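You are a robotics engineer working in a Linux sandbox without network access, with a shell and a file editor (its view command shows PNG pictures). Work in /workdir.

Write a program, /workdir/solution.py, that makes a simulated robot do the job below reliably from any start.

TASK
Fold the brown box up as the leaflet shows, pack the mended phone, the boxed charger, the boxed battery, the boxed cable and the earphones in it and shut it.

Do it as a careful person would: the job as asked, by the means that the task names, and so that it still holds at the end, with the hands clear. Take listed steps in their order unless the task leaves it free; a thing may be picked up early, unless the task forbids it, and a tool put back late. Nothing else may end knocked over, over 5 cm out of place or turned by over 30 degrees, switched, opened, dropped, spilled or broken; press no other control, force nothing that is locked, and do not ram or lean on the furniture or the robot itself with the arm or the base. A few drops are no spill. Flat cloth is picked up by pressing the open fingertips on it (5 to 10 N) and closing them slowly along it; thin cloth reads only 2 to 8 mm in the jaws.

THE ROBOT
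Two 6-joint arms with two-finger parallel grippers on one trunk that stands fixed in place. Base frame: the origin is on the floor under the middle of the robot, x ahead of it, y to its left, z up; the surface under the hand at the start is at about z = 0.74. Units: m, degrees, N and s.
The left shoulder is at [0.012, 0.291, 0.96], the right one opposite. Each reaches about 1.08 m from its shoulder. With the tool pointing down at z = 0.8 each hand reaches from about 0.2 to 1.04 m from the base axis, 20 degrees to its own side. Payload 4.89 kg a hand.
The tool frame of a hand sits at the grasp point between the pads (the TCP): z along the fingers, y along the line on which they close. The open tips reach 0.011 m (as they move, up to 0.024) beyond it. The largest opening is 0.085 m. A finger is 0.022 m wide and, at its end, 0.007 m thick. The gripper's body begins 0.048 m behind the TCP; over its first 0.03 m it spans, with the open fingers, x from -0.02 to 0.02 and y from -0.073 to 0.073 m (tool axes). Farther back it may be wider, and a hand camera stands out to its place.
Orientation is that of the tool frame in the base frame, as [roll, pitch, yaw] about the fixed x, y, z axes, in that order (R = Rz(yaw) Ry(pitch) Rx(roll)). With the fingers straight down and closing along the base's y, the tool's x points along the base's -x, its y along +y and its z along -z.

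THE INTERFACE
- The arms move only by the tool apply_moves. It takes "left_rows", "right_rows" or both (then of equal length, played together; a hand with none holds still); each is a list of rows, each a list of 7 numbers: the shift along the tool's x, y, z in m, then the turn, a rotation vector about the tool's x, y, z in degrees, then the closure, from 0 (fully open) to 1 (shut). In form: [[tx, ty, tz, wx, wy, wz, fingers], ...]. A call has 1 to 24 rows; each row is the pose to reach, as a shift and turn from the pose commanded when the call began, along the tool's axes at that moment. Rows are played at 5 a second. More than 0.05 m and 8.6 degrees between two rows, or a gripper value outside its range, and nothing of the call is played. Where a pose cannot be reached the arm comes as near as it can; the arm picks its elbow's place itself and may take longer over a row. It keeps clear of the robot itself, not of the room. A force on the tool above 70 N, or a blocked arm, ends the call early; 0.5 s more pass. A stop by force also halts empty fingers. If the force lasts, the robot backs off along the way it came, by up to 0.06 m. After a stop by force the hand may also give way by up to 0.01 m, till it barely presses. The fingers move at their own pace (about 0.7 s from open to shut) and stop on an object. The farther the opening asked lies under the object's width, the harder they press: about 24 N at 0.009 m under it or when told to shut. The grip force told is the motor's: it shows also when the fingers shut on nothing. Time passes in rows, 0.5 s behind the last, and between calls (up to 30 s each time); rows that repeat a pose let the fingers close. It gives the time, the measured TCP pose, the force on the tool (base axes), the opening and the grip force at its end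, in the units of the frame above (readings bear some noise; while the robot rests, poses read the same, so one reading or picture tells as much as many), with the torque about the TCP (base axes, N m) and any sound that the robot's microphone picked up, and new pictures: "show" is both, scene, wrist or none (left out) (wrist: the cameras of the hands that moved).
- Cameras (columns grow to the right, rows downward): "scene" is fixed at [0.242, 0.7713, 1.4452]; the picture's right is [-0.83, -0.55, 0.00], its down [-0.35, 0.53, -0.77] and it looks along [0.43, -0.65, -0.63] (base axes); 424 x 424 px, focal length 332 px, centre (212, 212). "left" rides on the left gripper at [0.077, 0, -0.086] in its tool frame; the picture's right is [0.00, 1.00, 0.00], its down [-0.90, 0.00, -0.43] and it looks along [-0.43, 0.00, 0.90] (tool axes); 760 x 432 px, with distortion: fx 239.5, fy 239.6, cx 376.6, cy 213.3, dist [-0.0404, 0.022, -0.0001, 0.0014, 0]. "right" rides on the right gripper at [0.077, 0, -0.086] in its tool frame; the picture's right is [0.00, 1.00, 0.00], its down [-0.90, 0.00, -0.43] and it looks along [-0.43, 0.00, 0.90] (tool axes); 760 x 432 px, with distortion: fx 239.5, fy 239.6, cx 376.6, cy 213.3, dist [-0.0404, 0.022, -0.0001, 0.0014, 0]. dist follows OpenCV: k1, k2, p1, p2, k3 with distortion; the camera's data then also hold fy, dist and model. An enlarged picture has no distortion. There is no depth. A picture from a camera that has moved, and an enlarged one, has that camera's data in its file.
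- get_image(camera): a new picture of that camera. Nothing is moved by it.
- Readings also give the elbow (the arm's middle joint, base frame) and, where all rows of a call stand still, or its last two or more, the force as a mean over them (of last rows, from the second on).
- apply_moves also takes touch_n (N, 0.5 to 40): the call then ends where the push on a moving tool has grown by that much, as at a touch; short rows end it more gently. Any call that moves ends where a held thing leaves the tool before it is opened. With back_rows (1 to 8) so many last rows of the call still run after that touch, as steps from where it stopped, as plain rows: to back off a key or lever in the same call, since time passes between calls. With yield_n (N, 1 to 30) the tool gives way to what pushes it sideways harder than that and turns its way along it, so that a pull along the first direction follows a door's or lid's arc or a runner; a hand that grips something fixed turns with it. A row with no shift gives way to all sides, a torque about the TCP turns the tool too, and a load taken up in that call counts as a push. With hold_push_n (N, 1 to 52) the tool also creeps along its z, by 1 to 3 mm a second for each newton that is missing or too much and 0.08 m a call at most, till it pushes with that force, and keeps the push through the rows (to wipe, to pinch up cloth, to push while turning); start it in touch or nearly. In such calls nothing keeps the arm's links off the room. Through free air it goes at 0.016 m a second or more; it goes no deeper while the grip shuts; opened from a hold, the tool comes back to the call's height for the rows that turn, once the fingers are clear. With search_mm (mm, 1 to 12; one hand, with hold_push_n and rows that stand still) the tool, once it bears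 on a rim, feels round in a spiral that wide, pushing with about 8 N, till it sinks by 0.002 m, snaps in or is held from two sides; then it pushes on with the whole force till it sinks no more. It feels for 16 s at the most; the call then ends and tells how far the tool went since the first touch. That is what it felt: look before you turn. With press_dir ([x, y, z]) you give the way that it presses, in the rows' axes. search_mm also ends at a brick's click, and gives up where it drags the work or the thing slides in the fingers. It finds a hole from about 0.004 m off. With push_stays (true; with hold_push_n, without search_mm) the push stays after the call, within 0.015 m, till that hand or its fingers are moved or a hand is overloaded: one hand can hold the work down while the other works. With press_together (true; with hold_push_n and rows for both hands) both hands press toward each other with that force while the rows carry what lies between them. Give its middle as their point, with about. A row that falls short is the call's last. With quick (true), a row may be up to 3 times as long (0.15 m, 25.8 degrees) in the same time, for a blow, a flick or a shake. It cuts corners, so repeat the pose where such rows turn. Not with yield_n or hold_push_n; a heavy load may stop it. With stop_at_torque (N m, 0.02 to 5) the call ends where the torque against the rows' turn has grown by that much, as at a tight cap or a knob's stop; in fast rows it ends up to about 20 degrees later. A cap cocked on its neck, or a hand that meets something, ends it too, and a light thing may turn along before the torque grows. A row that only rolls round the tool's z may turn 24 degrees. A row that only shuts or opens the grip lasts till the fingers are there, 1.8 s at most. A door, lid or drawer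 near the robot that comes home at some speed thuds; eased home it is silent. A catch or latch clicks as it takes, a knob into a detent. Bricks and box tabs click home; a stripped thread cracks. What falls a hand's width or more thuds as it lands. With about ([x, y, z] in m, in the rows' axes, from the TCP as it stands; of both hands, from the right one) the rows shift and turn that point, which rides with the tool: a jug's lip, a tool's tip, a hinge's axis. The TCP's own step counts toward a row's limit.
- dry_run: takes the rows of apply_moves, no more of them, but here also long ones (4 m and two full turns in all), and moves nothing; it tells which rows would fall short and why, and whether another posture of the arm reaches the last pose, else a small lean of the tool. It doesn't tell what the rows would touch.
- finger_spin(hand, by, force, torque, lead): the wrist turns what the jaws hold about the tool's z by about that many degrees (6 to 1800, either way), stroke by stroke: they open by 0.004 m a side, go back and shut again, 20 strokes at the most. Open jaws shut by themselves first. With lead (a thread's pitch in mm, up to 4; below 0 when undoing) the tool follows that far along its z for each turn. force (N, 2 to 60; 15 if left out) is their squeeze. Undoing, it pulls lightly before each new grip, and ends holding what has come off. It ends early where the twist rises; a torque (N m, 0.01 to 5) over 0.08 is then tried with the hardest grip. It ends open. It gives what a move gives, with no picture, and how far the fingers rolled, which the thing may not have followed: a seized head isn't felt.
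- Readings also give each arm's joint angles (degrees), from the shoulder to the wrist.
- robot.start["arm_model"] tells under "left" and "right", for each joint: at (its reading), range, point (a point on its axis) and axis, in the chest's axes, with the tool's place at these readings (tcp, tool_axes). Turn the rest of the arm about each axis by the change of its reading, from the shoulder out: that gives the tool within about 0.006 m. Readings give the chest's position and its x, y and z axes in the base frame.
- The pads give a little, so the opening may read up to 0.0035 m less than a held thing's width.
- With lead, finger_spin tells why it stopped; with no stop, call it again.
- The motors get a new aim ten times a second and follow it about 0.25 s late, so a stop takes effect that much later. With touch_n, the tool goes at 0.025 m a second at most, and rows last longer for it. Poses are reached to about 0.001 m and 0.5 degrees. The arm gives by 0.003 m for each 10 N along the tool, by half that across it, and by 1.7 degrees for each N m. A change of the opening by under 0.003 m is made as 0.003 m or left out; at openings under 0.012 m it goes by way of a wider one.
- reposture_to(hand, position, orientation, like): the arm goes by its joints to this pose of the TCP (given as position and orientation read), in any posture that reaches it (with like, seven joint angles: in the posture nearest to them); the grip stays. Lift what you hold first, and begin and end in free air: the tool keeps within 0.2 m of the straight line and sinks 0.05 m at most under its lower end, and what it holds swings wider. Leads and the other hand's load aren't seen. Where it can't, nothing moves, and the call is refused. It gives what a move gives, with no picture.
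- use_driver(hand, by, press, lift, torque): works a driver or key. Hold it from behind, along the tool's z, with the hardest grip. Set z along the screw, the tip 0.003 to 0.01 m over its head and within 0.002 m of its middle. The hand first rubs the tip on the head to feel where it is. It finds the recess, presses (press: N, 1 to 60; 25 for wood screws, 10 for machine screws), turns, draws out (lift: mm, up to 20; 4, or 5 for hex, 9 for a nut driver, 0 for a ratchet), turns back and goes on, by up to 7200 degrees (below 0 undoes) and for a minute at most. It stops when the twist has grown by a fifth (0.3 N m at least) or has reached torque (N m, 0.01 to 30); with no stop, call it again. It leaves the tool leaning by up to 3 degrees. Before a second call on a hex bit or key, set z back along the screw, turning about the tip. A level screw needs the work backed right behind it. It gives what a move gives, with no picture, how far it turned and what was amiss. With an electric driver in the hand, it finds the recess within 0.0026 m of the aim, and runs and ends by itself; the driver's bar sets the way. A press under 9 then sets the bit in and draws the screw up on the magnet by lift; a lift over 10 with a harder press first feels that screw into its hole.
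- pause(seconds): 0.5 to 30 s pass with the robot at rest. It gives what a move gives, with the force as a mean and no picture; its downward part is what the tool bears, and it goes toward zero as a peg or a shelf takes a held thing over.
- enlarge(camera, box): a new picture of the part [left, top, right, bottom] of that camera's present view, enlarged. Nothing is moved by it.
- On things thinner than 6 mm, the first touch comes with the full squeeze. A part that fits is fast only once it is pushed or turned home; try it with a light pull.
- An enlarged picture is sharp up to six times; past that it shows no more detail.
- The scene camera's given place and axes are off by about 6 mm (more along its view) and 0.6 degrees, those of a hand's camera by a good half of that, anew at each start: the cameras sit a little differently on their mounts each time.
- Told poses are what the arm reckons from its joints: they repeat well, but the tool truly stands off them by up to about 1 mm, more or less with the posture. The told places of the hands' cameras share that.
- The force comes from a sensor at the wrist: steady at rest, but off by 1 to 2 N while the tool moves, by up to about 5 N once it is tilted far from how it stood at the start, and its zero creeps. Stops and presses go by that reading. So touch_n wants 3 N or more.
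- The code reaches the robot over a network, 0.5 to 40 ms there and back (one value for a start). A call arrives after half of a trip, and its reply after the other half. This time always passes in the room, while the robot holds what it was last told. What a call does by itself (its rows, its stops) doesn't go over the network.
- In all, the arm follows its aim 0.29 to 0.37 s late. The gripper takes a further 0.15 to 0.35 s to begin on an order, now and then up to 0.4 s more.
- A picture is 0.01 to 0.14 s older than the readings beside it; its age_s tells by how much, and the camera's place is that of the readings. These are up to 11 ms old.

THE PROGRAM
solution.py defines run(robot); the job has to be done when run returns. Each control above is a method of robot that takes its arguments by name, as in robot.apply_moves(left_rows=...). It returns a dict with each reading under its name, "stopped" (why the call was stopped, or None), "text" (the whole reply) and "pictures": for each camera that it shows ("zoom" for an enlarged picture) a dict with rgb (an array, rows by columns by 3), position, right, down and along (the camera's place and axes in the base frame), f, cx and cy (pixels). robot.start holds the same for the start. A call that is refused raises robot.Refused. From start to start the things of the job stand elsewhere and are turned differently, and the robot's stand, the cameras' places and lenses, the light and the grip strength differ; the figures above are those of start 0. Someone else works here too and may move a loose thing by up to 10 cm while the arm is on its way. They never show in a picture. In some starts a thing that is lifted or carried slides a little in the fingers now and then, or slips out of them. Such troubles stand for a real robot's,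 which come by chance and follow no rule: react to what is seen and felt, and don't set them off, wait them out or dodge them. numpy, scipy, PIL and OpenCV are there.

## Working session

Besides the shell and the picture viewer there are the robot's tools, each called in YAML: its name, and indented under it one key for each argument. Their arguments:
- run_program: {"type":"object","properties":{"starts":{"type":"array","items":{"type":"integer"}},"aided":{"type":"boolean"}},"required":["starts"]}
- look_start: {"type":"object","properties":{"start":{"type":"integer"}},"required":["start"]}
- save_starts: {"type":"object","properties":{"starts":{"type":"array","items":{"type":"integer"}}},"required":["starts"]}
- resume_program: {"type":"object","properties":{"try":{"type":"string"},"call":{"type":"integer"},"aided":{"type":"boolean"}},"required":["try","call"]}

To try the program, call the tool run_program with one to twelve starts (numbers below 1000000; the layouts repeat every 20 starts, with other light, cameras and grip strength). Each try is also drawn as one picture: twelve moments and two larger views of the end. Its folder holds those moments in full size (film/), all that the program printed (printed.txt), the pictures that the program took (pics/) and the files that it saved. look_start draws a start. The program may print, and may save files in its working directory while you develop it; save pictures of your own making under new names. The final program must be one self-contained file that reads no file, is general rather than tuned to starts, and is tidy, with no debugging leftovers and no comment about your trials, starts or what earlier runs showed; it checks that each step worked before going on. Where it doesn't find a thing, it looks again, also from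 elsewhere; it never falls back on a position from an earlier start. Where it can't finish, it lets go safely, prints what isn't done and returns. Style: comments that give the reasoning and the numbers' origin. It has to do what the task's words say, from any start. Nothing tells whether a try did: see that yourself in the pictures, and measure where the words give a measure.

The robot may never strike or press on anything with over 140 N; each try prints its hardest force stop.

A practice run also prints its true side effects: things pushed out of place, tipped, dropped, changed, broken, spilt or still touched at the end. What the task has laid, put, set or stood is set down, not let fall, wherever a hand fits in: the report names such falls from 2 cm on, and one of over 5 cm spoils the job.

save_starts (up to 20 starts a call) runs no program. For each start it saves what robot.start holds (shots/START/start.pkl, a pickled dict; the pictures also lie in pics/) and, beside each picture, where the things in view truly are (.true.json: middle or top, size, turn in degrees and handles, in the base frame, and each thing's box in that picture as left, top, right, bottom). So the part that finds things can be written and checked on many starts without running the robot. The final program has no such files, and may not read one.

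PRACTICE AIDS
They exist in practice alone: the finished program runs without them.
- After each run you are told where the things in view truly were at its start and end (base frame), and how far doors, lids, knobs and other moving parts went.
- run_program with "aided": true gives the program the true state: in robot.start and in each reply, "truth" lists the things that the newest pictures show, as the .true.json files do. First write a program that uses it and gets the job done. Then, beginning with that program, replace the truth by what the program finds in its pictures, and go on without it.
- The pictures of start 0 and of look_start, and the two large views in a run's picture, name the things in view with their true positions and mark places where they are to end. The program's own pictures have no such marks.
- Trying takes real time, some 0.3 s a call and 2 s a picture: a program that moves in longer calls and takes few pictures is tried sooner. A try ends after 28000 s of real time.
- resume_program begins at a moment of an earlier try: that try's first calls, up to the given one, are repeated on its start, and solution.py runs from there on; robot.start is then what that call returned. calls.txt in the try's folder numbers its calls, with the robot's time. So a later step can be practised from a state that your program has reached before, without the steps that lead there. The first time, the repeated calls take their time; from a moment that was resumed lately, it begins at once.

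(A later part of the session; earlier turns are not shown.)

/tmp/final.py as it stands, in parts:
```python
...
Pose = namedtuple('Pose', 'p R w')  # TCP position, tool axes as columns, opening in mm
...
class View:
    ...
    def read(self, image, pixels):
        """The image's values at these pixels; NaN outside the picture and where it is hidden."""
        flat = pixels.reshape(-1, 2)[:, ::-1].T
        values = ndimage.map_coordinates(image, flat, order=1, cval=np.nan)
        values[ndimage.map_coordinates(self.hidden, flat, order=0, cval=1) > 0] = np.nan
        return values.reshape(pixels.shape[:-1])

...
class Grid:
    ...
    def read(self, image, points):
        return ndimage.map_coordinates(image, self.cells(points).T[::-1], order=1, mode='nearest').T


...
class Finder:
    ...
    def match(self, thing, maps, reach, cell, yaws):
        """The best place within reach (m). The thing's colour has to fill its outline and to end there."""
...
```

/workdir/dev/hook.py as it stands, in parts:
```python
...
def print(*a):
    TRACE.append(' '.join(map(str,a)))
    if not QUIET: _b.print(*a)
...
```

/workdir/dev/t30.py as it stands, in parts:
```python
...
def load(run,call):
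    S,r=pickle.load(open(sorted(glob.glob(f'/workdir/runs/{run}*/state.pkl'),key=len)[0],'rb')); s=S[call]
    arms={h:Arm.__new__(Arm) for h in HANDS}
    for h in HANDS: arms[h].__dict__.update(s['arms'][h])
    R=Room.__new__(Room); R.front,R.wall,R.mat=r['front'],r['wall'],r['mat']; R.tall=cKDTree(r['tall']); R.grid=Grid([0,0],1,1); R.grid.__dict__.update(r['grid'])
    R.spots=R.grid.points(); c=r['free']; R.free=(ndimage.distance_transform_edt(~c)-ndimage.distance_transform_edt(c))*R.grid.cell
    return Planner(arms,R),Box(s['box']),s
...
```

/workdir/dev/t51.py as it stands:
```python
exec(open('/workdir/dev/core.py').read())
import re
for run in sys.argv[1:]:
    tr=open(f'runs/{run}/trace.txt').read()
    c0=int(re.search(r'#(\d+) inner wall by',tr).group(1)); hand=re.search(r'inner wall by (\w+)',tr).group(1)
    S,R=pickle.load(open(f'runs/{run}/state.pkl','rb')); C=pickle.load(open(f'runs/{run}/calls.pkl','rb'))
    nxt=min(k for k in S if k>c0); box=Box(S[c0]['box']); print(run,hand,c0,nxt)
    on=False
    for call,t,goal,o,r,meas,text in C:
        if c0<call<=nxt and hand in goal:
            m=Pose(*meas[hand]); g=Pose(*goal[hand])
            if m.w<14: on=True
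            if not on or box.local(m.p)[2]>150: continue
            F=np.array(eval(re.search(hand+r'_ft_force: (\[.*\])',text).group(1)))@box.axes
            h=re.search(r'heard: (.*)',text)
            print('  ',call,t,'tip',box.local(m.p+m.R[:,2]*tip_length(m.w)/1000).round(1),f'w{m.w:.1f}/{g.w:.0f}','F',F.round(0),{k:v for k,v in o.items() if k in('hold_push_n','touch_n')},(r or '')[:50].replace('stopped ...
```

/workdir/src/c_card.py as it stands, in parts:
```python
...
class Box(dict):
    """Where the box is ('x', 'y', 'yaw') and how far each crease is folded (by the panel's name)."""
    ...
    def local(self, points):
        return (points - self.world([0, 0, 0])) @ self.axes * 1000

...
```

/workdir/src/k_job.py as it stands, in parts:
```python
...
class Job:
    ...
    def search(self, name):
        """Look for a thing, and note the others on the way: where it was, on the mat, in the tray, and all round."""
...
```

```bash
cd /workdir && cat src/h_steps.py
```

```text
# ---------------------------------------------------------------------------------------------- the leaflet's steps
#
# The creases spring back to about 0.6 of the angle that they were held at for some seconds, so every panel is
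# bent well past its place. The blank weighs little and slides at a newton or two, so while one hand works, the
# other pins it to the bench with a fingertip.

IN_TRAY = [(u, v) for u in (-35, 0, 35, 58) for v in (-70, -40, 40, 70)]
ON_LID = [(u, v) for u in (160, 192, 212, 232) for v in (-70, -40, 40, 70)]


class Step:
    """One move of the leaflet, laid out in the box's frame so that either hand can make it."""
    spots = IN_TRAY        # where the other hand may pin the box
    eye, focus = (0, 0, 270), (0, 0, 0)   # from where and at which point the result is looked at
    variants = ()          # ways to hold the tool for it
    creases = ()           # the creases that it works on
    result = {}            # the crease angles to expect afterwards
    passing = ()           # those on the way there
    mishaps = ()           # and those of a step left half done
    leeway = 8             # how far from its result a step that is done may leave a crease

    def keys(self, box, variant):
        """Poses that span the room that the working hand needs; the first is where it begins."""
        raise NotImplementedError

    def supported(self, box, variant, room):
        return True

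    def askew(self, variant, spot):
        """The slope by which the working hand's push misses a pin; the box turns about a pin that it misses."""
        return 0.0

    def do(self, job, hand, variant):
        raise NotImplementedError

    def done(self, box):
        raise NotImplementedError


class Fold(Step):
    """Raise a flat panel by its cut edge and bend it over.

    No finger gets under card that lies on the bench. The rubber pad of an open finger is pressed against the
    edge instead, and lifts it by friction. The crease keeps about 19 degrees of that, enough for the pad to come
    in again lower down and push the panel over from behind.
    """
    first_rest = 19.0

    def __init__(self, panel, length, places, preload, peak, seconds, rest, least, spots, also=()):
        self.name, self.panel, self.length, self.lever = panel, panel, length, length
        self.preload, self.peak, self.seconds, self.least, self.spots = preload, peak, seconds, least, spots
        self.out = PANELS[panel].out
        self.variants = [(np.array([*place, 0.0]), lean(self.out, 3) @ upright(flip * self.out))
                         for place in places for flip in (1, -1)]
        if spots is ON_LID:
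            self.eye, self.focus = (170, 0, 270), (200, 0, 0)
        self.creases, self.result = [panel, *also], {panel: rest, **dict(also)}
        self.passing = [{panel: angle} for angle in (90, (90 + peak) / 2, peak)]
        self.high = 0.62 * length   # the pad's tip stays this low, so that the panel's edge stays on the pad

    def pad(self, box, variant, d, z):
        """The outer finger's pad tip, d mm out from the crease and z mm over the bench."""
        crease, R = variant
        return box.pose(crease + self.out * d + Z * z, R, OPEN, pad=self.out)

    def finish(self):
        """Where the pad goes on from upright, and its way back, as (d, z)."""
        L = self.length
        if self.peak > 150:
            return [(-0.44 * L, self.high), (-0.73 * L, 0.86 * self.high), (-0.78 * L, 0.2 * L)], [
                (-0.67 * L, 0.67 * L), (28, 0.7 * L), (28, 75)]
        a = np.radians(self.peak)
        return [((self.high - 1.5) / np.tan(a) + 1.5 / np.sin(a), self.high)], [(28, 0.7 * L), (28, 75)]

    def keys(self, box, variant):
        L, (over, back) = self.length, self.finish()
        return [self.pad(box, variant, d, z)
                for d, z in [(L + 9, 75), (L + 9, 1), (L / 3, self.high), *over[::-2][::-1], back[0]]]

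    def supported(self, box, variant, room):
        """The bench has to be under the crease, and under the finger where it comes down beside the edge."""
        return room.depth(box.world([variant[0], variant[0] + self.out * (self.length + 10)])).min() > 0.015

    def askew(self, variant, spot):
        way = variant[0] + self.out * self.length - [*spot, 0]
        return max(abs(np.cross(self.out, way)[2]) - 11, 0) / (way @ self.out)   # the pad is 22 mm wide

    def lift(self, job, hand, variant):
        rig, box, L = job.rig, job.box, self.length
        out = box.axes @ self.out
        rig.move(hand, self.pad(box, variant, L + 6, 12))
        if not rig.touch(hand, self.pad(box, variant, L + 6, -6)):
            raise Failed(f'found no bench beside the {self.panel}')
        free = rig.force(hand)
        for rows in (11, 5, 5):
            rig.push(hand, -out, self.preload, rows)
            if (rig.force(hand) - free) @ out > 0.75 * self.preload:
                break
        if abs((rig.measured(hand).p - self.pad(box, variant, L - 3, 0).p) @ out) > 0.008:
            raise Failed(f'the edge of the {self.panel} was not where it was seen')
        # Hands and fingers give by 0.35 mm/N, so a circle that much inside the edge's own keeps the preload.
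        start, radius = rig.at[hand], self.lever - 0.35 * self.preload
        arc = [start._replace(p=start.p + (Z * (radius * np.sin(a) + 1.5 * (1 - np.cos(a)))
                                           - out * (radius * (1 - np.cos(a)) + 1.5 * np.sin(a))) / 1000)
               for a in np.radians(np.linspace(0, 48, 21)[1:])]
        rig.move(hand, *arc, rest=2)
        held = np.linalg.norm(rig.force(hand) - free)
        rig.move(hand, self.pad(box, variant, L + 9, 0.7 * self.lever), step=0.008, rest=1)
        if held < 5:
            raise Failed(f'the edge of the {self.panel} slipped off the pad')

    def bend(self, job, hand, variant):
        rig, box, L = job.rig, job.box, self.length
        angle, shift = box[self.panel], 0.0
        if angle < 9:
            self.lift(job, hand, variant)
            angle = self.first_rest
        low = max(3.5, min(L * np.sin(np.radians(angle)) - 14, self.high - 8))
        rig.move(hand, self.pad(box, variant, L + 9, low), rest=2)
        free = rig.force(hand)
        if angle < 25:
            # A panel this flat is stiff against a level push, so a touch tells just where its edge is.
            if not rig.touch(hand, self.pad(box, variant, L - 16, low)):
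                job.box = box.but({self.panel: 0.0})
                raise Failed(f'the {self.panel} did not come up')
            edge = self.pad(box, variant, L * np.cos(np.radians(angle)) + 0.4, low)
            shift = np.clip(1000 * (rig.measured(hand).p - edge.p) @ box.axes @ self.out, -7, 2)
        way = []
        for a in np.radians(np.arange(min(angle, 80), 81, 6)):
            z = low + L * (np.sin(a) - np.sin(np.radians(angle))) - 3 * np.sin(a)
            way.append((L * np.cos(a) + 1.5 * np.sin(a) - 1.5, np.clip(z, low, self.high)))
        over, back = self.finish()
        # A crease bent that far pushes back with 3 to 16 N, and a side with twice that while its ears buckle out.
        if rig.play({hand: [self.pad(box, variant, d + shift, z) for d, z in way + over]}, 0.008, 1, touch_n=40):
            raise Failed(f'the {self.panel} caught on something')
        rig.wait(self.seconds)
        held = np.linalg.norm(rig.force(hand) - free)
        rig.move(hand, *[self.pad(box, variant, d + shift, z) for d, z in back], step=0.012)
        if held < 2:
            raise Failed(f'the {self.panel} slipped off the finger')

    def do(self, job, hand, variant):
        self.bend(job, hand, variant)
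        job.box = job.box.but(self.result)

    def done(self, box):
        return self.least <= box[self.panel] < self.result[self.panel] + 20


class Ears(Step):
    """Sweep a side's two ears in with a shut fingertip, then set the side upright again."""

    def __init__(self, side):
        self.name, self.side = named(side, 'ears'), side
        self.ears = {named(side, 'front ear'): -1, named(side, 'back ear'): 1}
        self.variants = [upright(jaws) for jaws in (X, -X, Y, -Y)]
        self.result = {named(side, 'side'): 89.0, **dict.fromkeys(self.ears, 86.0)}
        self.creases = list(self.result)
        self.passing = [dict.fromkeys(self.ears, angle) for angle in (115, 148)]

    def behind(self, box, R, end, angle, z):
        """The fingertip (22 by 14 mm) against the back of an ear; near its crease at last, to fit in the corner."""
        a = np.radians(angle)
        along = np.array([end * np.cos(a), -self.side * np.sin(a), 0])
        back = np.array([end * np.sin(a), self.side * np.cos(a), 0])
        return box.pose([end * 78.2, self.side * 111.5, z] + along * np.interp(angle, [30, 110], [44, 28])
                        + back * (1.5 + 11 * abs(back @ R[:, 0]) + 7 * abs(back @ R[:, 1])), R)

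    def keys(self, box, R):
        return [self.behind(box, R, end, angle, z) for end in (-1, 1)
                for angle, z in ((-60, 70), (-60, 8), (30, 8), (148, 8))]

    def do(self, job, hand, R):
        rig, box = job.rig, job.box
        for ear, end in self.ears.items():
            if box[ear] < 75:
                first = max(min(box[ear], 40) - 24, -70)
                rig.move(hand, self.behind(box, R, end, first, 70), self.behind(box, R, end, first, 52))
                if rig.touch(hand, self.behind(box, R, end, first, 8), 5, 0.005):
                    raise Failed(f'the finger came down on the {ear}')
                # The finger climbs as it goes, which lifts the ear's corner over the crease and the slot.
                sweep = [self.behind(box, R, end, angle, np.interp(angle, [35, 110], [8, 14]))
                         for angle in np.linspace(first, 148, 17)[1:]]
                if rig.play({hand: sweep}, rest=2, touch_n=8):
                    raise Failed(f'the {ear} caught on something')
                rig.wait(6)
                rig.move(hand, *[self.behind(box, R, end, angle, 14) for angle in np.linspace(148, 60, 6)[1:]],
                         self.behind(box, R, end, 60, 70))
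                job.box = job.box.but({ear: self.result[ear]})
        # The ears' lower edges stop the side on the base just past upright.
        thick = 11 * abs(R[1, 0]) + 7 * abs(R[1, 1])
        above, beside, against = (box.pose([0, self.side * (v + thick), z], R)
                                  for v, z in ((129, 70), (129, 25), (108, 25)))
        rig.move(hand, above, beside)
        rig.touch(hand, against)
        rig.move(hand, beside, above)

    def done(self, box):
        return all(box[ear] >= 75 for ear in self.ears)


class FrontWall(Fold):
    """Raise the front wall against the ears. Let go, it leans out again with its upper part upright."""
    first_rest = 13.0

    def __init__(self):
        super().__init__('front wall', 96, [(-81.5, v) for v in (0, -20, 20)], 16, 170, 5, 52.0, 40, IN_TRAY,
                         also={'wall top': 41.0, 'inner wall': 2.0})
        # Under the preload it is the two creases of the wall top that give, so the edge is lifted about them.
        self.high, self.lever = 82, 50
        self.passing = [dict(zip(self.creases, (85, angle, 14))) for angle in (35, 55, 75, 95)]

    def finish(self):
        """The wall stops upright against the sides; going on over it creases the wall top."""
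        return ([(-8, 85), (-16, 85), (-22, 82), (-28, 76), (-32, 68), (-36, 58), (-36, 48)],
                [(-30, 100), (70, 105)])


class Roll(Step):
    """Roll the wall top and the inner wall over the ears, and press the tabs into their slots.

    Rubber does not slide on card, so the inner fingertip stays on one spot of the inner wall and goes where the
    creases take that spot. The outer finger comes down outside the front wall and backs it.
    """
    name, focus = 'inner wall', (-50, 0, 20)
    creases = ['front wall', 'wall top', 'inner wall']
    variants = [(v, upright(flip * X)) for v in (0, -20, 20) for flip in (1, -1)]
    result = dict.fromkeys(creases + [named(s, part) for s in (1, -1) for part in ('side', 'front ear')], 90.0)
    passing = [{'front wall': 90, 'wall top': top, 'inner wall': inner}
               for top, inner in ((52, 5), (74, 10), (96, 15), (96, 50))]
    mishaps = [dict(zip(creases, (52.0, 57.0, 45.0)))]
    leeway = 0             # the slots leave none
    clicks = presses = 0   # the tabs heard to go home, and the times that the wall was pressed down

    def finger(self, box, variant, angles, off=0):
        """The inner fingertip, which is 7 mm thick, off mm from a spot near the inner wall's edge."""
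        v, R = variant
        bend, shift = box.but(dict(zip(self.creases, angles))).frames()['inner wall']
        down, slope = np.interp(sum(angles), [195, 240], [38, 41]), np.interp(sum(angles), [195, 240], [0, 12])
        spot = bend @ [-133.3 - down, v, -off] + shift - X * np.interp(bend[0, 2], [-0.15, 0.15], [0, 7])
        w = spot[0] + 83 + 35 * np.tan(np.radians(slope)) if sum(angles) > 200 and angles[0] > 85 else 50.0
        return box.pose(spot, lean(X, slope) @ R, w, pad=X)

    @staticmethod
    def astride(box, variant, w, z):
        """The jaws w mm apart and told to squeeze in full, the inner pad's tip z mm high and 2.5 mm into the wall.

        They lean inward for as long as there is room, with the outer finger on the wall's top edge, 35 mm up.
        """
        v, R = variant
        slope = np.clip(1.5 * (w - 12), 0, 12)
        pose = box.pose([w - 85.5 - 35 * np.tan(np.radians(slope)), v, z], lean(X, slope) @ R, w, pad=X)
        return pose._replace(w=max(w - 15, 0.0))

    def approach(self, box, variant):
        """The way from beside the wall to where it stands upright with the inner wall tipped over the ears."""
        v, R = variant
        first = np.array([box[name] for name in self.creases])
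        if first[1] + first[2] < 75:
            up, level = np.array([90, min(first[1] + 11, 96), first[2] + 2]), np.array([90, 96, first[2] + 10])
            way = [first, *np.linspace(first, up, 7)[1:], *np.linspace(up, level, 7)[1:]]
            return [self.finger(box, variant, first, 16)] + [self.finger(box, variant, angles) for angles in way]
        # Once bent, the inner wall lies too flat to take the front wall along. So the outer finger stands that up,
        # and the hand tips outward to get the inner finger on top.
        way = [(-132, 28, OPEN, 0), (-108, 30, OPEN, 0), (-84, 37, OPEN, 0), (-84, 37, OPEN, 30),
               *[(-84, 37, w, 30) for w in range(81, 52, -4)], (-84, 36, 48, 10)]
        return [box.pose([u, v, z], lean(-X, slope) @ R, w, pad=-X) for u, z, w, slope in way]

    def keys(self, box, variant):
        way = self.approach(box, variant)
        return [raised(way[0], 0.03), way[0], way[3],
                self.astride(box, variant, 35, 10), self.astride(box, variant, 10, 14)]

    def close(self, rig, hand, box, variant):
        """Squeeze the inner wall upright. Its tabs meet the base 20 mm short of their slots, and wedge there unless
        the wall is lifted as it goes. The leaning jaws do that, and the hand rises a little in each round too."""
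        for _ in range(12):
            now = rig.measured(hand)
            if now.w < 11:
                return
            tip = box.local(now.p)[2] + tip_length(now.w) * now.R[2, 2] - now.w / 2 * abs(now.R[2, 1])
            rig.squeeze(hand, self.astride(box, variant, now.w, min(tip + 0.7 * (now.w > 14), 21)), step=0.002, rest=3)
        if rig.width(hand) > 13:
            raise Failed('the tabs stuck short of their slots')

    def do(self, job, hand, variant):
        rig, box = job.rig, job.box
        v, R = variant
        beside, *way = self.approach(box, variant)
        if rig.touch(hand, beside, 5, 0.005):
            raise Failed('the fingers came down on the wall')
        try:
            rig.squeeze(hand, *way, step=0.005, rest=1, touch_n=25)
            for angle in (25, 42, 58):
                rig.squeeze(hand, self.finger(box, variant, (90, 96, angle)), step=0.003, rest=2, touch_n=25)
            self.close(rig, hand, box, variant)
            # The tabs are a push fit, and the wall springs open if it is let go before they are in.
            for newtons in (28, 38, 50):
                rig.push(hand, -Z, newtons, 10)
                if rig.clicks >= 2:
                    break
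            self.clicks, self.presses = rig.clicks, self.presses + 1
        finally:
            # The push comes off before the jaws open, or the hand would shoot down on the base.
            rig.squeeze(hand, rig.measured(hand)._replace(w=rig.at[hand].w), rest=2)
            rig.grip(hand, np.clip(rig.width(hand) + 12, 30, OPEN))
            rig.move(hand, raised(rig.at[hand], 0.06), rest=1)
        job.box = box.but(self.result)
        # The tabs catch when they are half way in, with the wall top still 10 degrees aslant.
        for along in (v, 30, -30):
            over = box.pose([-78, along, 62], R)
            rig.squeeze(hand, over, rest=3)
            if not rig.touch(hand, raised(over, -0.02), 5, 0.003):
                raise Failed('the wall top was not under the finger')
            rig.push(hand, -Z, newtons, 9)
            rig.move(hand, raised(over, 0.02), rest=1)
            self.clicks = rig.clicks
            if self.clicks >= 2:
                break

    def done(self, box):
        """A wall that merely stands on its tabs looks the same as a fast one, so it is their clicks that count."""
        return self.clicks >= 2 or (self.presses >= 3 and box['front wall'] > 83)


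def on_lid(back_wall, lid, along, inward):
    """A point `along` mm out from the lid's crease and `inward` mm off its middle plane, at these crease angles."""
    a = np.radians([back_wall, back_wall + lid, back_wall + lid + 90])
    return [81.5, 0, CARD / 2] + np.array([np.cos(a), 0 * a, np.sin(a)]) @ [45.3, along, inward]


class BackWall(Step):
    """Stand the back wall up, by a wing. It sinks back half way, which leaves the tray open for packing.

    The lid's crease is broken in with the same hold. While fresh it is so stiff that the box, which no hand is
    free to pin during the shutting, would slide away rather than let the lid bend.
    """
    name, eye, focus = 'back wall', (0, 0, 320), (60, 0, 30)
    variants = [(side, flip) for side in (-1, 1) for flip in (1, -1)]
    creases, result = ['back wall', 'lid'], {'back wall': 44.0, 'lid': 13.0}
    stood, creased, freed = (90, 3), (55, 38), (48, 16)   # the two creases' angles on the way
    passing = [{'back wall': wall, 'lid': lid} for wall, lid in (stood, (90, 12), creased)]

    def pinch(self, box, variant, angles, w=0, back=0):
        """The jaws on the wing; the tool pitches with the lid but lags it, to keep the hand high over the tray."""
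        side, flip = variant
        slope = np.clip(90 - box[named(side, 'wing')], -10, 28)
        R = turn(Y, -sum(angles)) @ lean(side * Y, slope) @ turn(Y, 5 + 20 * sum(angles) / 90) @ upright(flip * Y)
        a = np.radians(slope)
        point = on_lid(*angles, 70, 34 * np.cos(a)) + side * Y * (107 + 34 * np.sin(a)) - R[:, 2] * back
        return Pose(box.world(point), box.axes @ R, w)

    def keys(self, box, variant):
        first = box['back wall'], box['lid']
        return [self.pinch(box, variant, *key) for key in (
            (first, 32, 70), (first, 32), ((45, 3),), (self.stood,), (self.creased,), (self.freed, 32, 70))]

    def do(self, job, hand, variant):
        rig, box = job.rig, job.box
        first = box['back wall'], box['lid']
        rig.move(hand, self.pinch(box, variant, first, 32, 40))
        # On the last millimetres the outer fingertip may graze the bench, which does no harm.
        astride = self.pinch(box, variant, first, 32)
        if rig.touch(hand, astride, 5, 0.005) and np.linalg.norm(rig.measured(hand).p - astride.p) > 0.006:
            raise Failed('the fingers met the wing on their way round it')
        rig.grip(hand, 0)
        if rig.width(hand) < 0.8:
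            raise Failed('the fingers missed the wing')
        # The lid leads by 3 degrees, so that at first it is the back wall's crease that gives and not the lid's.
        for a, b, count, seconds in (((first[0], max(first[1], 3)), self.stood, 16, 12),
                                     (self.stood, self.creased, 10, 2), (self.creased, self.freed, 6, 0.5)):
            rig.move(hand, *[self.pinch(box, variant, angles) for angles in np.linspace(a, b, count)[1:]])
            rig.wait(seconds)
        rig.grip(hand, 32)
        rig.move(hand, self.pinch(box, variant, self.freed, 32, 70))
        job.box = box.but(self.result)

    def done(self, box):
        return box['back wall'] > 32 and box['lid'] > 5


class Shut(Step):
    """Both hands press the wings in and carry the lid over by them; then a fingertip presses it home.

    The box has no catch. The wings, which were bent only so far that they still spring outward, hold the lid
    down by rubbing on the sides; for that very reason both have to be held in until they are inside.
    """
    name, spots, focus = 'lid', None, (0, 0, 40)
    variants = [(side, one, two) for side in (1, -1) for one in (1, -1) for two in (1, -1)]
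    creases = ['back wall', 'lid', 'left wing', 'right wing']
    result = {'back wall': 90.0, 'lid': 90.5, 'flap': 92.0,
              **{named(s, part): 90.0 for s in (1, -1) for part in ('wing', 'back ear')}}
    mishaps = [{**result, 'lid': 64.0}]
    felt_home = 0    # the times that the lid was pressed all the way down
    landed = False   # whether it stopped high up the last time, with its flap on the front wall

    @staticmethod
    def both(box, variant, back_wall, lid, v, up=0):
        """The rear corner of each hand's outer pad on its wing, v mm from the box's middle, hands leaning out."""
        side, *flips = variant
        return {hand: box.pose(on_lid(back_wall, lid, 118, 14) + [-11, s * v, up],
                               lean(s * Y, 40) @ upright(flip * Y), OPEN, pad=s * Y)
                for hand, s, flip in zip(HANDS, (side, -side), flips)}

    def keys(self, box, variant):
        first = box['back wall'], box['lid']
        return [self.both(box, variant, *key) for key in (
            (*first, 145, 80), (*first, 145), (*first, 104), (90, 42, 104), (90, 72, 104), (90, 72, 150, 60))]

    def carry(self, job, variant):
        """Both creases bend at once. That way the hands' push goes down the back wall, and the box stays put."""
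        rig, box = job.rig, job.box
        first, upright_wall = (box['back wall'], box['lid']), (90, max(42, box['lid']))
        way = [*np.linspace(first, upright_wall, 17), *np.linspace(upright_wall, (90, 72), 9)[1:]]

        def go(keys, step, **options):
            poses = [self.both(box, variant, *key) for key in keys]
            stopped = rig.play({hand: [pair[hand] for pair in poses] for hand in HANDS}, step, **options)
            if stopped:
                raise Failed(f'the lid could not be carried over: {stopped}')

        go([(*first, 145, 30)], 0.04)
        go([(*first, 145)], 0.005, touch_n=5, rest=2)
        free = rig.force('left') - rig.force('right')
        go([(*first, 104)], 0.005, rest=2)
        here = first
        try:
            # Each wing pushes back with 5 N or more.
            if abs((rig.force('left') - rig.force('right') - free) @ box.axes @ Y) < 5:
                raise Failed('the pads missed the wings')
            for leg in (way[1:9], way[9:15]):
                go([(*angles, 104) for angles in leg], 0.01, rest=2)
                here = leg[-1]
                seen, share = job.locate([rig.view(camera) for camera in (*HANDS, 'scene')],
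                                         box.but({**dict(zip(self.creases, (*here, 95, 95)))}))
                if share > 0.5 and moved(seen, box) > 0.025:
                    raise Failed('the box slides along with the hands')
            go([(*angles, 104) for angles in way[15:]], 0.01, rest=2)
            here = way[-1]
            job.box = box.but(self.mishaps[0])
        finally:
            go([(*here, 125)], 0.005, rest=1)
            go([(*here, 150, 60)], 0.04)

    @staticmethod
    def on_top(box, R, lid):
        return box.pose(on_lid(90, lid, 125, -CARD / 2), R)

    def press(self, job, hand, R):
        """A fingertip presses the lid down, and stays until the creases have taken their set."""
        rig, box = job.rig, job.box
        way = [self.on_top(box, R, lid) for lid in np.linspace(box['lid'] - 14, 91.5, 12)]
        job.travel(hand, way[0])
        rig.play({hand: way[1:]}, rest=2, touch_n=15)
        high = rig.measured(hand).p[2] - way[-1].p[2]
        self.felt_home += high < 0.005
        self.landed = high > 0.02
        if not self.landed:
            rig.wait(7)
            job.box = box.but(self.result)

    @staticmethod
    def tucking(box, flip):
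        """The way by which one finger pushes a landed flap off the front wall while the other presses the lid down.

        Given are u and z of the latter's tip, the opening and the hand's lean; such a lid stands at 76 degrees.
        """
        way = ((-48, 120, 40, 23), (-48, 84, 40, 23), (-29, 80, 40, 23), (-29, 68, 40, 23),
               (-30, 66, 62, 0), (-31, 50, 62, 0))
        return [box.pose([u, 0, z], lean(-X, slope) @ upright(flip * X), w, pad=X) for u, z, w, slope in way]

    def done(self, box):
        """The lid's slope is read to 3 degrees; one that seems to gape by more has to be felt home a second time."""
        gape = 180 - box['back wall'] - box['lid']
        return (self.felt_home > 0 and gape < (3 if self.felt_home == 1 else 7) and box['back wall'] > 84
                and min(box['left wing'], box['right wing']) > 60)


def leaflet():
    """The steps up to packing, stage by stage; within a stage the order is free.

    Edge preloads are about the least at which the pad does not slip: more for a shorter lever.
    """
    # The sides must rest a little short of upright, or their ears scrape over the base and catch in its slots.
    sides = [Fold(named(s, 'side'), 45, [(u, s * 111.5) for u in (0, -35, 35)], 13, 170, 2.3, 88.0, 84, IN_TRAY,
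                  also={named(s, 'front ear'): -39.0, named(s, 'back ear'): -39.0}) for s in (-1, 1)]
    wings = [Fold(named(s, 'wing'), 35, [(u, s * 107) for u in (212, 192, 232)], 14, 112, 7, 58.0, 48, ON_LID)
             for s in (-1, 1)]
    # The flap must rest 7 degrees past square, or it lands on the front wall instead of passing inside it.
    flap = Fold('flap', 36.7, [(280.3, v) for v in (0, -25, 25, -55, 55)], 16, 170, 14, 101.0, 98.5, ON_LID)
    return [sides, [Ears(1), Ears(-1)], [FrontWall()], [Roll()], wings + [flap], [BackWall()]]
```

```bash
cd /workdir && python3 dev/t51.py 095_start40 095_start56 2>&1 | cut -c1-220 | head -120
```

```text
095_start40 left 149 171
   159 435.7 tip [-78.1  -0.2  16.4] w9.6/0 F [ 5.  1. -1.] {}  
   160 438.6 tip [-78.2  -0.2  15.4] w9.6/0 F [-3.  0. 29.] {'hold_push_n': 28}  
   161 441.5 tip [-78.2  -0.2  15. ] w9.6/0 F [-5.  0. 36.] {'hold_push_n': 38}  
   162 444.4 tip [-78.    0.1  13.8] w9.6/0 F [-9.  1. 49.] {'hold_push_n': 50}  click, click
   163 445.7 tip [-78.2   0.   13.7] w9.6/0 F [ 6. -3. 14.] {}  
   164 448.5 tip [-78.2   0.3  14.4] w30.0/30 F [0. 0. 0.] {}  
   166 450.8 tip [-79.9  -0.1  67.9] w30.4/30 F [-0.  0. -1.] {} the arm fell short of its pose 
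   167 451.9 tip [-80.4   0.2  82.6] w30.4/30 F [-0.  0.  0.] {}  
095_start56 right 149 173
   161 424.4 tip [-79.5 -20.2  19.8] w9.6/0 F [0. 0. 2.] {}  
   162 427.2 tip [-79.5 -20.2  19.8] w9.6/0 F [-7. -6. 29.] {'hold_push_n': 28}  
   163 430.0 tip [-79.4 -20.2  19.6] w9.6/0 F [-9. -8. 40.] {'hold_push_n': 38}  
   164 432.8 tip [-79.1 -20.   17.7] w9.6/0 F [-12. -11.  49.] {'hold_push_n': 50}  
   165 434.0 tip [-79.2 -20.1  17.7] w9.6/0 F [ 4.  3. 16.] {}  
   166 436.9 tip [-79.3 -19.9  18. ] w30.1/30 F [ 1.  0. -1.] {}  
   168 439.1 tip [-80.1 -21.9  70.4] w30.1/30 F [ 0. -0. -1.] {} the arm fell short of its pose 
   169 440.1 tip [-80.3 -21.9  82.7] w30.1/30 F [ 1. -0. -1.] {}  
```

```bash
cd /workdir && cat dev/t51.py; cat dev/t30.py; cat dev/hook.py; ls runs | tail -14; ls runs/095_start40; sed -n 160,172p runs/095_start40/calls.txt | cut -c1-400
```

```text
exec(open('/workdir/dev/core.py').read())
import re
for run in sys.argv[1:]:
    tr=open(f'runs/{run}/trace.txt').read()
    c0=int(re.search(r'#(\d+) inner wall by',tr).group(1)); hand=re.search(r'inner wall by (\w+)',tr).group(1)
    S,R=pickle.load(open(f'runs/{run}/state.pkl','rb')); C=pickle.load(open(f'runs/{run}/calls.pkl','rb'))
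    nxt=min(k for k in S if k>c0); box=Box(S[c0]['box']); print(run,hand,c0,nxt)
    on=False
    for call,t,goal,o,r,meas,text in C:
        if c0<call<=nxt and hand in goal:
            m=Pose(*meas[hand]); g=Pose(*goal[hand])
            if m.w<14: on=True
            if not on or box.local(m.p)[2]>150: continue
            F=np.array(eval(re.search(hand+r'_ft_force: (\[.*\])',text).group(1)))@box.axes
            h=re.search(r'heard: (.*)',text)
            print('  ',call,t,'tip',box.local(m.p+m.R[:,2]*tip_length(m.w)/1000).round(1),f'w{m.w:.1f}/{g.w:.0f}','F',F.round(0),{k:v for k,v in o.items() if k in('hold_push_n','touch_n')},(r or '')[:50].replace('stopped in ',''),h.group(1)[:40] if h else '')
exec(open('/workdir/dev/core.py').read())
def load(run,call):
    S,r=pickle.load(open(sorted(glob.glob(f'/workdir/runs/{run}*/state.pkl'),key=len)[0],'rb')); s=S[call]
    arms={h:Arm.__new__(Arm) for h in HANDS}
    for h in HANDS: arms[h].__dict__.update(s['arms'][h])
    R=Room.__new__(Room); R.front,R.wall,R.mat=r['front'],r['wall'],r['mat']; R.tall=cKDTree(r['tall']); R.grid=Grid([0,0],1,1); R.grid.__dict__.update(r['grid'])
    R.spots=R.grid.points(); c=r['free']; R.free=(ndimage.distance_transform_edt(~c)-ndimage.distance_transform_edt(c))*R.grid.cell
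    return Planner(arms,R),Box(s['box']),s
if __name__=='__main__':
    P,box,s=load('069_start10',259)
    st=BackWall(); plan=P.plan(st,box); print(plan)
    pin=P.arms[OTHER[plan.hand]].hull([pinning(box,plan.pin)])[0][0]
    def g(pose,tag):
        b=P.arms[plan.hand].hull([pose])[0][0]; d=np.linalg.norm(b[:,None]-pin[None],axis=-1)-Arm.RADII[:,None]-Arm.RADII[None]
        print(tag,round(d.min()*1000),np.unravel_index(d.argmin(),d.shape))
    for k in st.keys(box,plan.variant): g(k,'key')
    for a in np.linspace((2,3),(90,3),16): g(st.pinch(box,plan.variant,a),a)
# ---- dev hook
import pickle, time as _t
LOG=[]; T={}
import builtins as _b
TRACE=[]; QUIET=True
def print(*a):
    TRACE.append(' '.join(map(str,a)))
    if not QUIET: _b.print(*a)
def true_box():
    b=T['brown box']; C=np.array(b['centre'][:2]); A=[];B=[]
    for n,t in T.items():
        k={'left side':(0,111.5),'right side':(0,-111.5),'front wall':(-81.5,0),'back wall':(81.5,0)}.get(n[10:])
        if k and 'pivot' in t and t['stamp']==b['stamp']: A.append(k); B.append(t['pivot'][:2])
    A=np.array(A+[(0,0)])/1000; B=np.array(B+[C]); a=A-A.mean(0); c=B-B.mean(0)
    th=np.degrees(np.arctan2((a[:,0]*c[:,1]-a[:,1]*c[:,0]).sum(),(a*c).sum())) if len(A)>2 else b['yaw']+90
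    C=B.mean(0)-turn(Z,th)[:2,:2]@A.mean(0); box=Box.flat(C[0],C[1],th)
    for n,t in T.items():
        k=n[10:].replace('lid wing','wing').replace('lid flap','flap')
        if 'now' in t and k in PANELS: box[k]=t['now']
    return box
_note,_view=Rig.note,Rig.view
CALLS=[0]; STATES={}
def note(self,reply):
    CALLS[0]+=reply is not self.robot.start
    if reply.get('pictures'):
        for t in reply.get('truth') or []: T[t['name']]=dict(t,stamp=len(LOG))
    if reply.get('stopped') and 'as was asked' not in reply['stopped']: print('   stop',reply['t'],reply['stopped'][:70])
    for l in reply.get('text','').splitlines():
        if 'short' in l and 'stopped' not in l: print('   TEXT',l[:200])
    if reply.get('heard'): print('   heard',reply['t'],reply['heard'])
    return _note(self,reply)
def view(self,camera,picture=None):
    if picture is None: picture=self.note(self.robot.get_image(camera=camera))['pictures'][camera]
    elif not T: note(self,self.robot.start)
    p=dict(picture); p['rgb']=cv2.imencode('.png',np.ascontiguousarray(p['rgb']))[1].tobytes()
    import traceback
    LOG.append(dict(camera=camera,picture=p,at={h:tuple(a) for h,a in self.at.items()},truth=dict(T),t=self.readings['t'],mounts={k:v.copy() for k,v in self.mounts.items()},
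        box=dict(JOB[0].box),by=[f.name for f in traceback.extract_stack()[-6:-1]]))
    return _view(self,camera,picture)
Rig.note,Rig.view=note,view
JOB=[]; _init=Job.__init__
def init(self,robot): _init(self,robot); JOB.append(self)
Job.__init__=init
def short(n): return ''.join(w[0] for w in n.split())
def report(job,tag,keys=()):
    s=f"{job.rig.readings['t']:.0f} {tag}"
    if 'brown box' in T:
        tb=true_box(); b=job.box
        s+=f" err={np.round(tb.local(b.world([0,0,0]))[:2],1).tolist()},{wrap(b['yaw']-tb['yaw']):.1f} "+' '.join(f"{short(k)}={b[k]:.0f}/{tb[k]:.0f}" for k in PANELS if k in keys or abs(b[k]-tb[k])>6)
    else: s+=' '+' '.join(f"{short(k)}={job.box[k]:.0f}" for k in keys)
    print(s)
def mark(job):
    r=job.rig
    STATES[CALLS[0]]=dict(box=dict(job.box),mounts={k:v.copy() for k,v in r.mounts.items()},at={h:tuple(a) for h,a in r.at.items()},adrift=set(r.adrift),pinned=job.pinned,seen_by=job.seen_by,T=dict(T),
        left=[[s.name for s in st] for st in job.stages],arms={h:dict(a.__dict__) for h,a in r.arms.items()},things={k:tuple(v) for k,v in job.things.items()})
    return f'#{CALLS[0]}'
def save():
    open('trace.txt','w').write('\n'.join(TRACE)+'\n')
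    if QUIET and TRACE: _b.print(TRACE[-1])
    pickle.dump(CALLLOG,open('calls.pkl','wb')); pickle.dump(LOG,open('log.pkl','wb')); R=JOB[0].planner.room
    if isinstance(R,Room): pickle.dump((STATES,dict(front=R.front,wall=R.wall,mat=R.mat,free=R.free<0,tall=R.tall.data.astype('f4'),grid=R.grid.__dict__)),open('state.pkl','wb'))
def restore(robot,blob,call):
    import zlib,base64
    s,r=pickle.loads(zlib.decompress(base64.b85decode(blob))); CALLS[0]=call
    robot.start.setdefault('arm_model',{h:{'point':[[0,0,0]]} for h in HANDS}); robot.start.setdefault('chest position',[0,0,0])
    job=Job(robot); rig=job.rig; T.update(s['T'])
    for h in HANDS: rig.arms[h].__dict__.update(s['arms'][h]); rig.at[h]=Pose(*s['at'][h])
    rig.mounts.update(s['mounts']); rig.adrift=s['adrift']; job.box=Box(s['box']); job.pinned=s['pinned']; job.seen_by=s['seen_by']
    job.stages=[x for x in ([q for q in st if any(q.name in l for l in s.get('left',[]))] for st in job.stages) if x]
    if s['things']: job.things={k:Thing(*v) for k,v in s['things'].items()}
    R=job.planner.room=Room.__new__(Room); R.front,R.wall,R.mat=r['front'],r['wall'],r['mat']; R.tall=cKDTree(r['tall']); R.grid=Grid([0,0],1,1); R.grid.__dict__.update(r['grid'])
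    R.spots=R.grid.points(); c=r['free']; R.free=(ndimage.distance_transform_edt(~c)-ndimage.distance_transform_edt(c))*R.grid.cell
    return job
_inspect,_attempt,_reloc,_survey=Job.inspect,Job.attempt,Job.relocate,Job.survey
def inspect(self,hand,step,before=None):
    views=_inspect(self,hand,step,before)
    if before or VERBOSE: report(self,f"  {'after' if before else 'before'} {hand[0]}",step.creases if before else ())
    return views
def attempt(self,step,plan):
    o=OTHER[plan.hand]
    if self.pins(o) and self.pinned[1] is plan.pin: print(f'   pinF{self.rig.force(o)[2]:.0f} d{1000*np.linalg.norm(self.rig.measured(o).p-pinning(self.box,plan.pin).p):.0f}')
    print(f"{self.rig.readings['t']:.0f} {mark(self)} {step.name} by {plan.hand} score {plan.score*1000:.0f} v{[i for i,v in enumerate(step.variants) if v is plan.variant][0]} skew {step.askew(plan.variant,plan.pin[0]):.2f} pin {plan.pin[0]} {np.degrees(np.arccos(-plan.pin[1][2,2])):.0f}"); _attempt(self,step,plan)
def relocate(self,steps,later):
    b=self.box; t=_t.process_time(); _reloc(self,steps,later); report(self,f"relocated {np.round(1000*(self.box.world([68,0,0])-b.world([68,0,0])))[:2]} {self.box['yaw']-b['yaw']:.0f} cpu {_t.process_time()-t:.0f}")
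def survey(self):
    _survey(self); R=self.planner.room; report(self,f"survey front {R.front[0][:2].round(2)} {R.front[1]:.3f} wall {R.wall[1]:.3f} tall {R.tall.n}")
Job.inspect,Job.attempt,Job.relocate,Job.survey=inspect,attempt,relocate,survey
VERBOSE=0
_pick,_place,_spot=Job.pick,Job.place,Job.spot
def pick(self,name,plan):
    print(f"{self.rig.readings['t']:.0f} {mark(self)} {name} {plan.hand} {plan.hold} {plan.spare} t{plan.tilt} {plan.slot} score {plan.score*1000:.0f}"); _pick(self,name,plan)
    print(f"   w {self.rig.width(plan.hand):.1f} g {self.rig.readings[plan.hand+'_grip_force']:.0f}")
def spot(self,view,near,reach,names,*a):
    seen=_spot(self,view,near,reach,names,*a)
    if len(names)!=4: print('   spot',' '.join(f"{n.split()[-1][:3]}:"+('-' if n not in seen else f"{1000*np.linalg.norm(self.things[n].foot[:2]-T[n]['centre'][:2]):.0f}/{wrap(self.things[n].yaw-T[n]['yaw']):.0f}" if n in T else 'y') for n in names)); return seen
Job.pick,Job.spot=pick,spot
_search,_topple=Job.search,Job.topple
def tell(job,name):
    t=job.things.get(name); q=T.get(name)
    return f"{name.split()[-1]} {t.lie} {t.foot.round(3)} {t.yaw:.0f}"+(f" true {q['centre']} {q['yaw']:.0f} tilt {q.get('tilt')} age {len(LOG)-1-q['stamp']}" if q else '')
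def search(self,name):
    print(f"{self.rig.readings['t']:.0f} {mark(self)} search {name}"); _search(self,name); print('   found',tell(self,name))
def topple(self,name):
    print('   topple'); _topple(self,name)
Job.search,Job.topple=search,topple
def resume(robot,cams=('scene','left','right')):
    job=Job(robot)
    for c in cams: job.rig.view(c)
    for t in T.values(): t['stamp']=0
    job.box=true_box(); return job
def say(job,hand,tag,keys=(),pic=True):
    rig=job.rig
    if pic: rig.view(hand)
    tb=true_box(); m=rig.measured(hand); tip=job.box.local(m.p+m.R[:,2]*tip_length(m.w)/1000)
    print(tag,'tip',tip.round(1),'F',(rig.force(hand)@job.box.axes).round(1),f'w{rig.width(hand):.1f}',' '.join(f'{short(k)}={tb[k]:.1f}' for k in keys))
def padsay(job,h,out,K):
    rig=job.rig; box=job.box
    def s(tag):
        rig.view(h); tb=true_box(); m=rig.measured(h); sg=np.sign(m.R[:,1]@(box.axes@out))
        tip=box.local(m.p+m.R@[0,sg*m.w/2000,tip_length(m.w)/1000])
        print(tag,'pad',tip.round(1),'F',(rig.force(h)@box.axes).round(1),f'w{rig.width(h):.1f} g{rig.readings[h+"_grip_force"]:.0f}',' '.join(f'{short(k)}={tb[k]:.1f}' for k in K),'box',box.local(tb.world([0,0,0]))[:2].round(1),f"{tb['yaw']-box['yaw']:.1f}")
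    return s
_play=Rig.play; CALLLOG=[]
def play(self,paths,step=0.04,rest=0,**o):
    before=dict(self.at); r=_play(self,paths,step,rest,**o)
    CALLLOG.append((CALLS[0],self.readings['t'],{h:tuple(p[-1]) for h,p in paths.items()},o,r,{h:tuple(self.measured(h)) for h in HANDS},self.readings['text']))
    for h in paths:
        m=self.measured(h); j=self.readings[h+'_joint angles']
        if r and 'fell short' in r: print(f"   SHORT#{CALLS[0]} {h[0]} n{len(paths[h])} F{np.linalg.norm(self.force(h)):.0f} j{j}")
        if abs(abs(j[6])-abs(self.arms[h].roll(m.p,m.R)))>4: print(f"   POSTURE#{CALLS[0]} {h[0]} roll {self.arms[h].roll(m.p,m.R):.0f} j{j}")
    return r
Rig.play=play
093_start53
094_start53
095_start40
095_start44
095_start45
095_start46
095_start48
095_start52
095_start56
095_start59
095_start67
095_start70
095_start73
095_start77
calls.pkl
calls.txt
film
film.png
log.pkl
pics
printed.txt
solution.py
state.pkl
trace.txt
160 438.6 s apply_moves
161 441.5 s apply_moves
162 444.4 s apply_moves
163 445.7 s apply_moves
164 448.5 s apply_moves
165 449.8 s apply_moves
166 450.8 s pause
167 451.9 s apply_moves
168 453.7 s apply_moves
169 453.7 s get_image
170 455.9 s apply_moves
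171 455.9 s get_image
172 462.8 s apply_moves
```

```bash
cd /workdir && cat > dev/t53.py <<'EOF'
exec(open('/workdir/dev/core.py').read())
import re
run=sys.argv[1]; a,b=int(sys.argv[2]),int(sys.argv[3])
S,R=pickle.load(open(f'runs/{run}/state.pkl','rb')); C=pickle.load(open(f'runs/{run}/calls.pkl','rb'))
box=Box(S[max(k for k in S if k<=a)]['box'])
for call,t,goal,o,r,meas,text in C:
    if a<=call<=b:
        for hand in goal:
            m=Pose(*meas[hand]); g=Pose(*goal[hand])
            F=np.array(eval(re.search(hand+r'_ft_force: (\[.*\])',text).group(1)))@box.axes
            print(call,t,hand[0],'goal',box.local(g.p).round(1),'tcp',box.local(m.p).round(1),f'w{m.w:.1f}/{g.w:.0f}','F',F.round(0),list(o),(r or '')[:60])
        extra=[l[:260] for l in text.splitlines() if not re.match(r'(left|right|chest|t:|truth|pictures)',l)]
        if extra: print('      ',extra)
EOF
python3 dev/t53.py 095_start40 158 168; python3 dev/t53.py 095_start56 160 170;  python3 dev/t51.py 095_start45 095_start46 | cut -c1-200
```

```text
158 434.0 l goal [-76.3  -0.   38.8] tcp [-75.6   0.2  39.2] w14.4/8 F [-0.  1.  2.] [] 
159 435.7 l goal [-79.   -0.   39.4] tcp [-77.2  -0.2  39.7] w9.6/0 F [ 5.  1. -1.] [] 
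160 438.6 l goal [-79.   -0.   39.4] tcp [-77.4  -0.2  38.7] w9.6/0 F [-3.  0. 29.] ['hold_push_n', 'push_stays', 'press_dir'] 
161 441.5 l goal [-77.   -0.2  30. ] tcp [-77.4  -0.2  38.3] w9.6/0 F [-5.  0. 36.] ['hold_push_n', 'push_stays', 'press_dir'] 
162 444.4 l goal [-76.6  -0.3  27.4] tcp [-77.3   0.   37.1] w9.6/0 F [-9.  1. 49.] ['hold_push_n', 'push_stays', 'press_dir'] 
       ['heard: click, click']
163 445.7 l goal [-77.3   0.   37.1] tcp [-77.8  -0.   37. ] w9.6/0 F [ 6. -3. 14.] [] 
164 448.5 l goal [-77.3   0.   37.1] tcp [-78.    0.2  36.9] w30.0/30 F [0. 0. 0.] [] 
166 450.8 l goal [-78.    0.2  96.9] tcp [-79.2  -0.3  90.4] w30.4/30 F [-0.  0. -1.] [] the arm fell short of its pose
167 451.9 l goal [-79.2  -0.3 105. ] tcp [-79.7   0.  105.1] w30.4/30 F [-0.  0.  0.] [] 
168 453.7 l goal [-67.6 -77.7 161.2] tcp [-67.3 -77.3 162.1] w85.0/85 F [-1. -0.  0.] [] 
160 422.8 r goal [-75.4 -20.   41.3] tcp [-76.9 -20.1  41.9] w14.3/10 F [-6. -1.  5.] [] 
161 424.4 r goal [-79.1 -20.   42. ] tcp [-78.6 -20.2  43.1] w9.6/0 F [0. 0. 2.] [] 
162 427.2 r goal [-79.1 -20.   42. ] tcp [-78.6 -20.2  43.1] w9.6/0 F [-7. -6. 29.] ['hold_push_n', 'push_stays', 'press_dir'] 
163 430.0 r goal [-77.3 -19.   34.5] tcp [-78.6 -20.2  42.9] w9.6/0 F [-9. -8. 40.] ['hold_push_n', 'push_stays', 'press_dir'] 
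164 432.8 r goal [-76.9 -18.5  31. ] tcp [-78.3 -20.1  41. ] w9.6/0 F [-12. -11.  49.] ['hold_push_n', 'push_stays', 'press_dir'] 
165 434.0 r goal [-78.3 -20.1  41. ] tcp [-78.7 -20.1  41. ] w9.6/0 F [ 4.  3. 16.] [] 
166 436.9 r goal [-78.3 -20.1  41. ] tcp [-78.9 -20.   40.5] w30.1/30 F [ 1.  0. -1.] [] 
168 439.1 r goal [-78.9 -20.  100.5] tcp [-79.4 -22.   92.9] w30.1/30 F [ 0. -0. -1.] [] the arm fell short of its pose
169 440.1 r goal [-79.4 -22.  105. ] tcp [-79.6 -22.1 105.2] w30.1/30 F [ 1. -0. -1.] [] 
170 442.0 r goal [-77.8 -74.5 161.3] tcp [-77.9 -74.1 161.5] w84.9/85 F [ 1.  1. -0.] [] 
095_start45 right 147 172
   160 438.2 tip [-80.4  -0.2  19.7] w10.5/0 F [-4. -1.  1.] {}  
   161 441.1 tip [-80.3  -0.2  18. ] w10.5/0 F [-10.  -2.  27.] {'hold_push_n': 28}  click, click
   162 442.4 tip [-80.1  -0.2  17.8] w9.9/0 F [-0.  2.  7.] {}  
   163 444.7 tip [-80.    0.2  18.4] w30.1/30 F [-0. -1.  1.] {}  
   164 446.1 tip [-80.8  -0.4  75. ] w30.1/30 F [ 0. -1.  0.] {}  
   165 447.6 tip [-79.1  -1.   58.7] w0.0/0 F [-0. -1.  1.] {}  
   166 449.2 tip [-79.   -0.5  49.7] w0.0/0 F [-0. -1.  1.] {'touch_n': 5} row 6 (right hand): the force on the to 
   167 451.9 tip [-78.   -0.4  47.8] w0.0/0 F [-4.  1. 27.] {'hold_push_n': 28}  
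   168 453.3 tip [-79.7  -0.4  78.1] w0.0/0 F [-1. -0. -0.] {}  
095_start46 left 156 180
   167 443.5 tip [-77.8  -0.3  17.4] w9.6/0 F [ 5. -1. -3.] {}  
   168 446.4 tip [-77.8  -0.4  16.9] w9.6/0 F [-3.  5. 27.] {'hold_push_n': 28}  
   169 449.2 tip [-77.7  -0.3  15.8] w9.6/0 F [-6.  7. 40.] {'hold_push_n': 38}  click, click
   170 450.4 tip [-77.9  -0.4  15.8] w9.2/0 F [ 5. -2. 10.] {}  
   171 452.6 tip [-78.2  -0.3  16.6] w30.4/30 F [-0. -0. -1.] {}  
   172 453.9 tip [-79.8   1.3  71. ] w30.4/30 F [-0. -0. -1.] {}  
   173 455.3 tip [-80.2   1.2  56.4] w0.0/0 F [-1.  0. -0.] {}  
   174 456.9 tip [-79.7   1.4  49.2] w0.0/0 F [-0. -1.  1.] {'touch_n': 5} row 5 (left hand): the force on the too 
   175 459.5 tip [-78.4   1.4  47.7] w0.0/0 F [-5.  7. 38.] {'hold_push_n': 38}  
   176 460.7 tip [-80.7   1.7  76. ] w0.0/0 F [-0. -0. -1.] {}  
```

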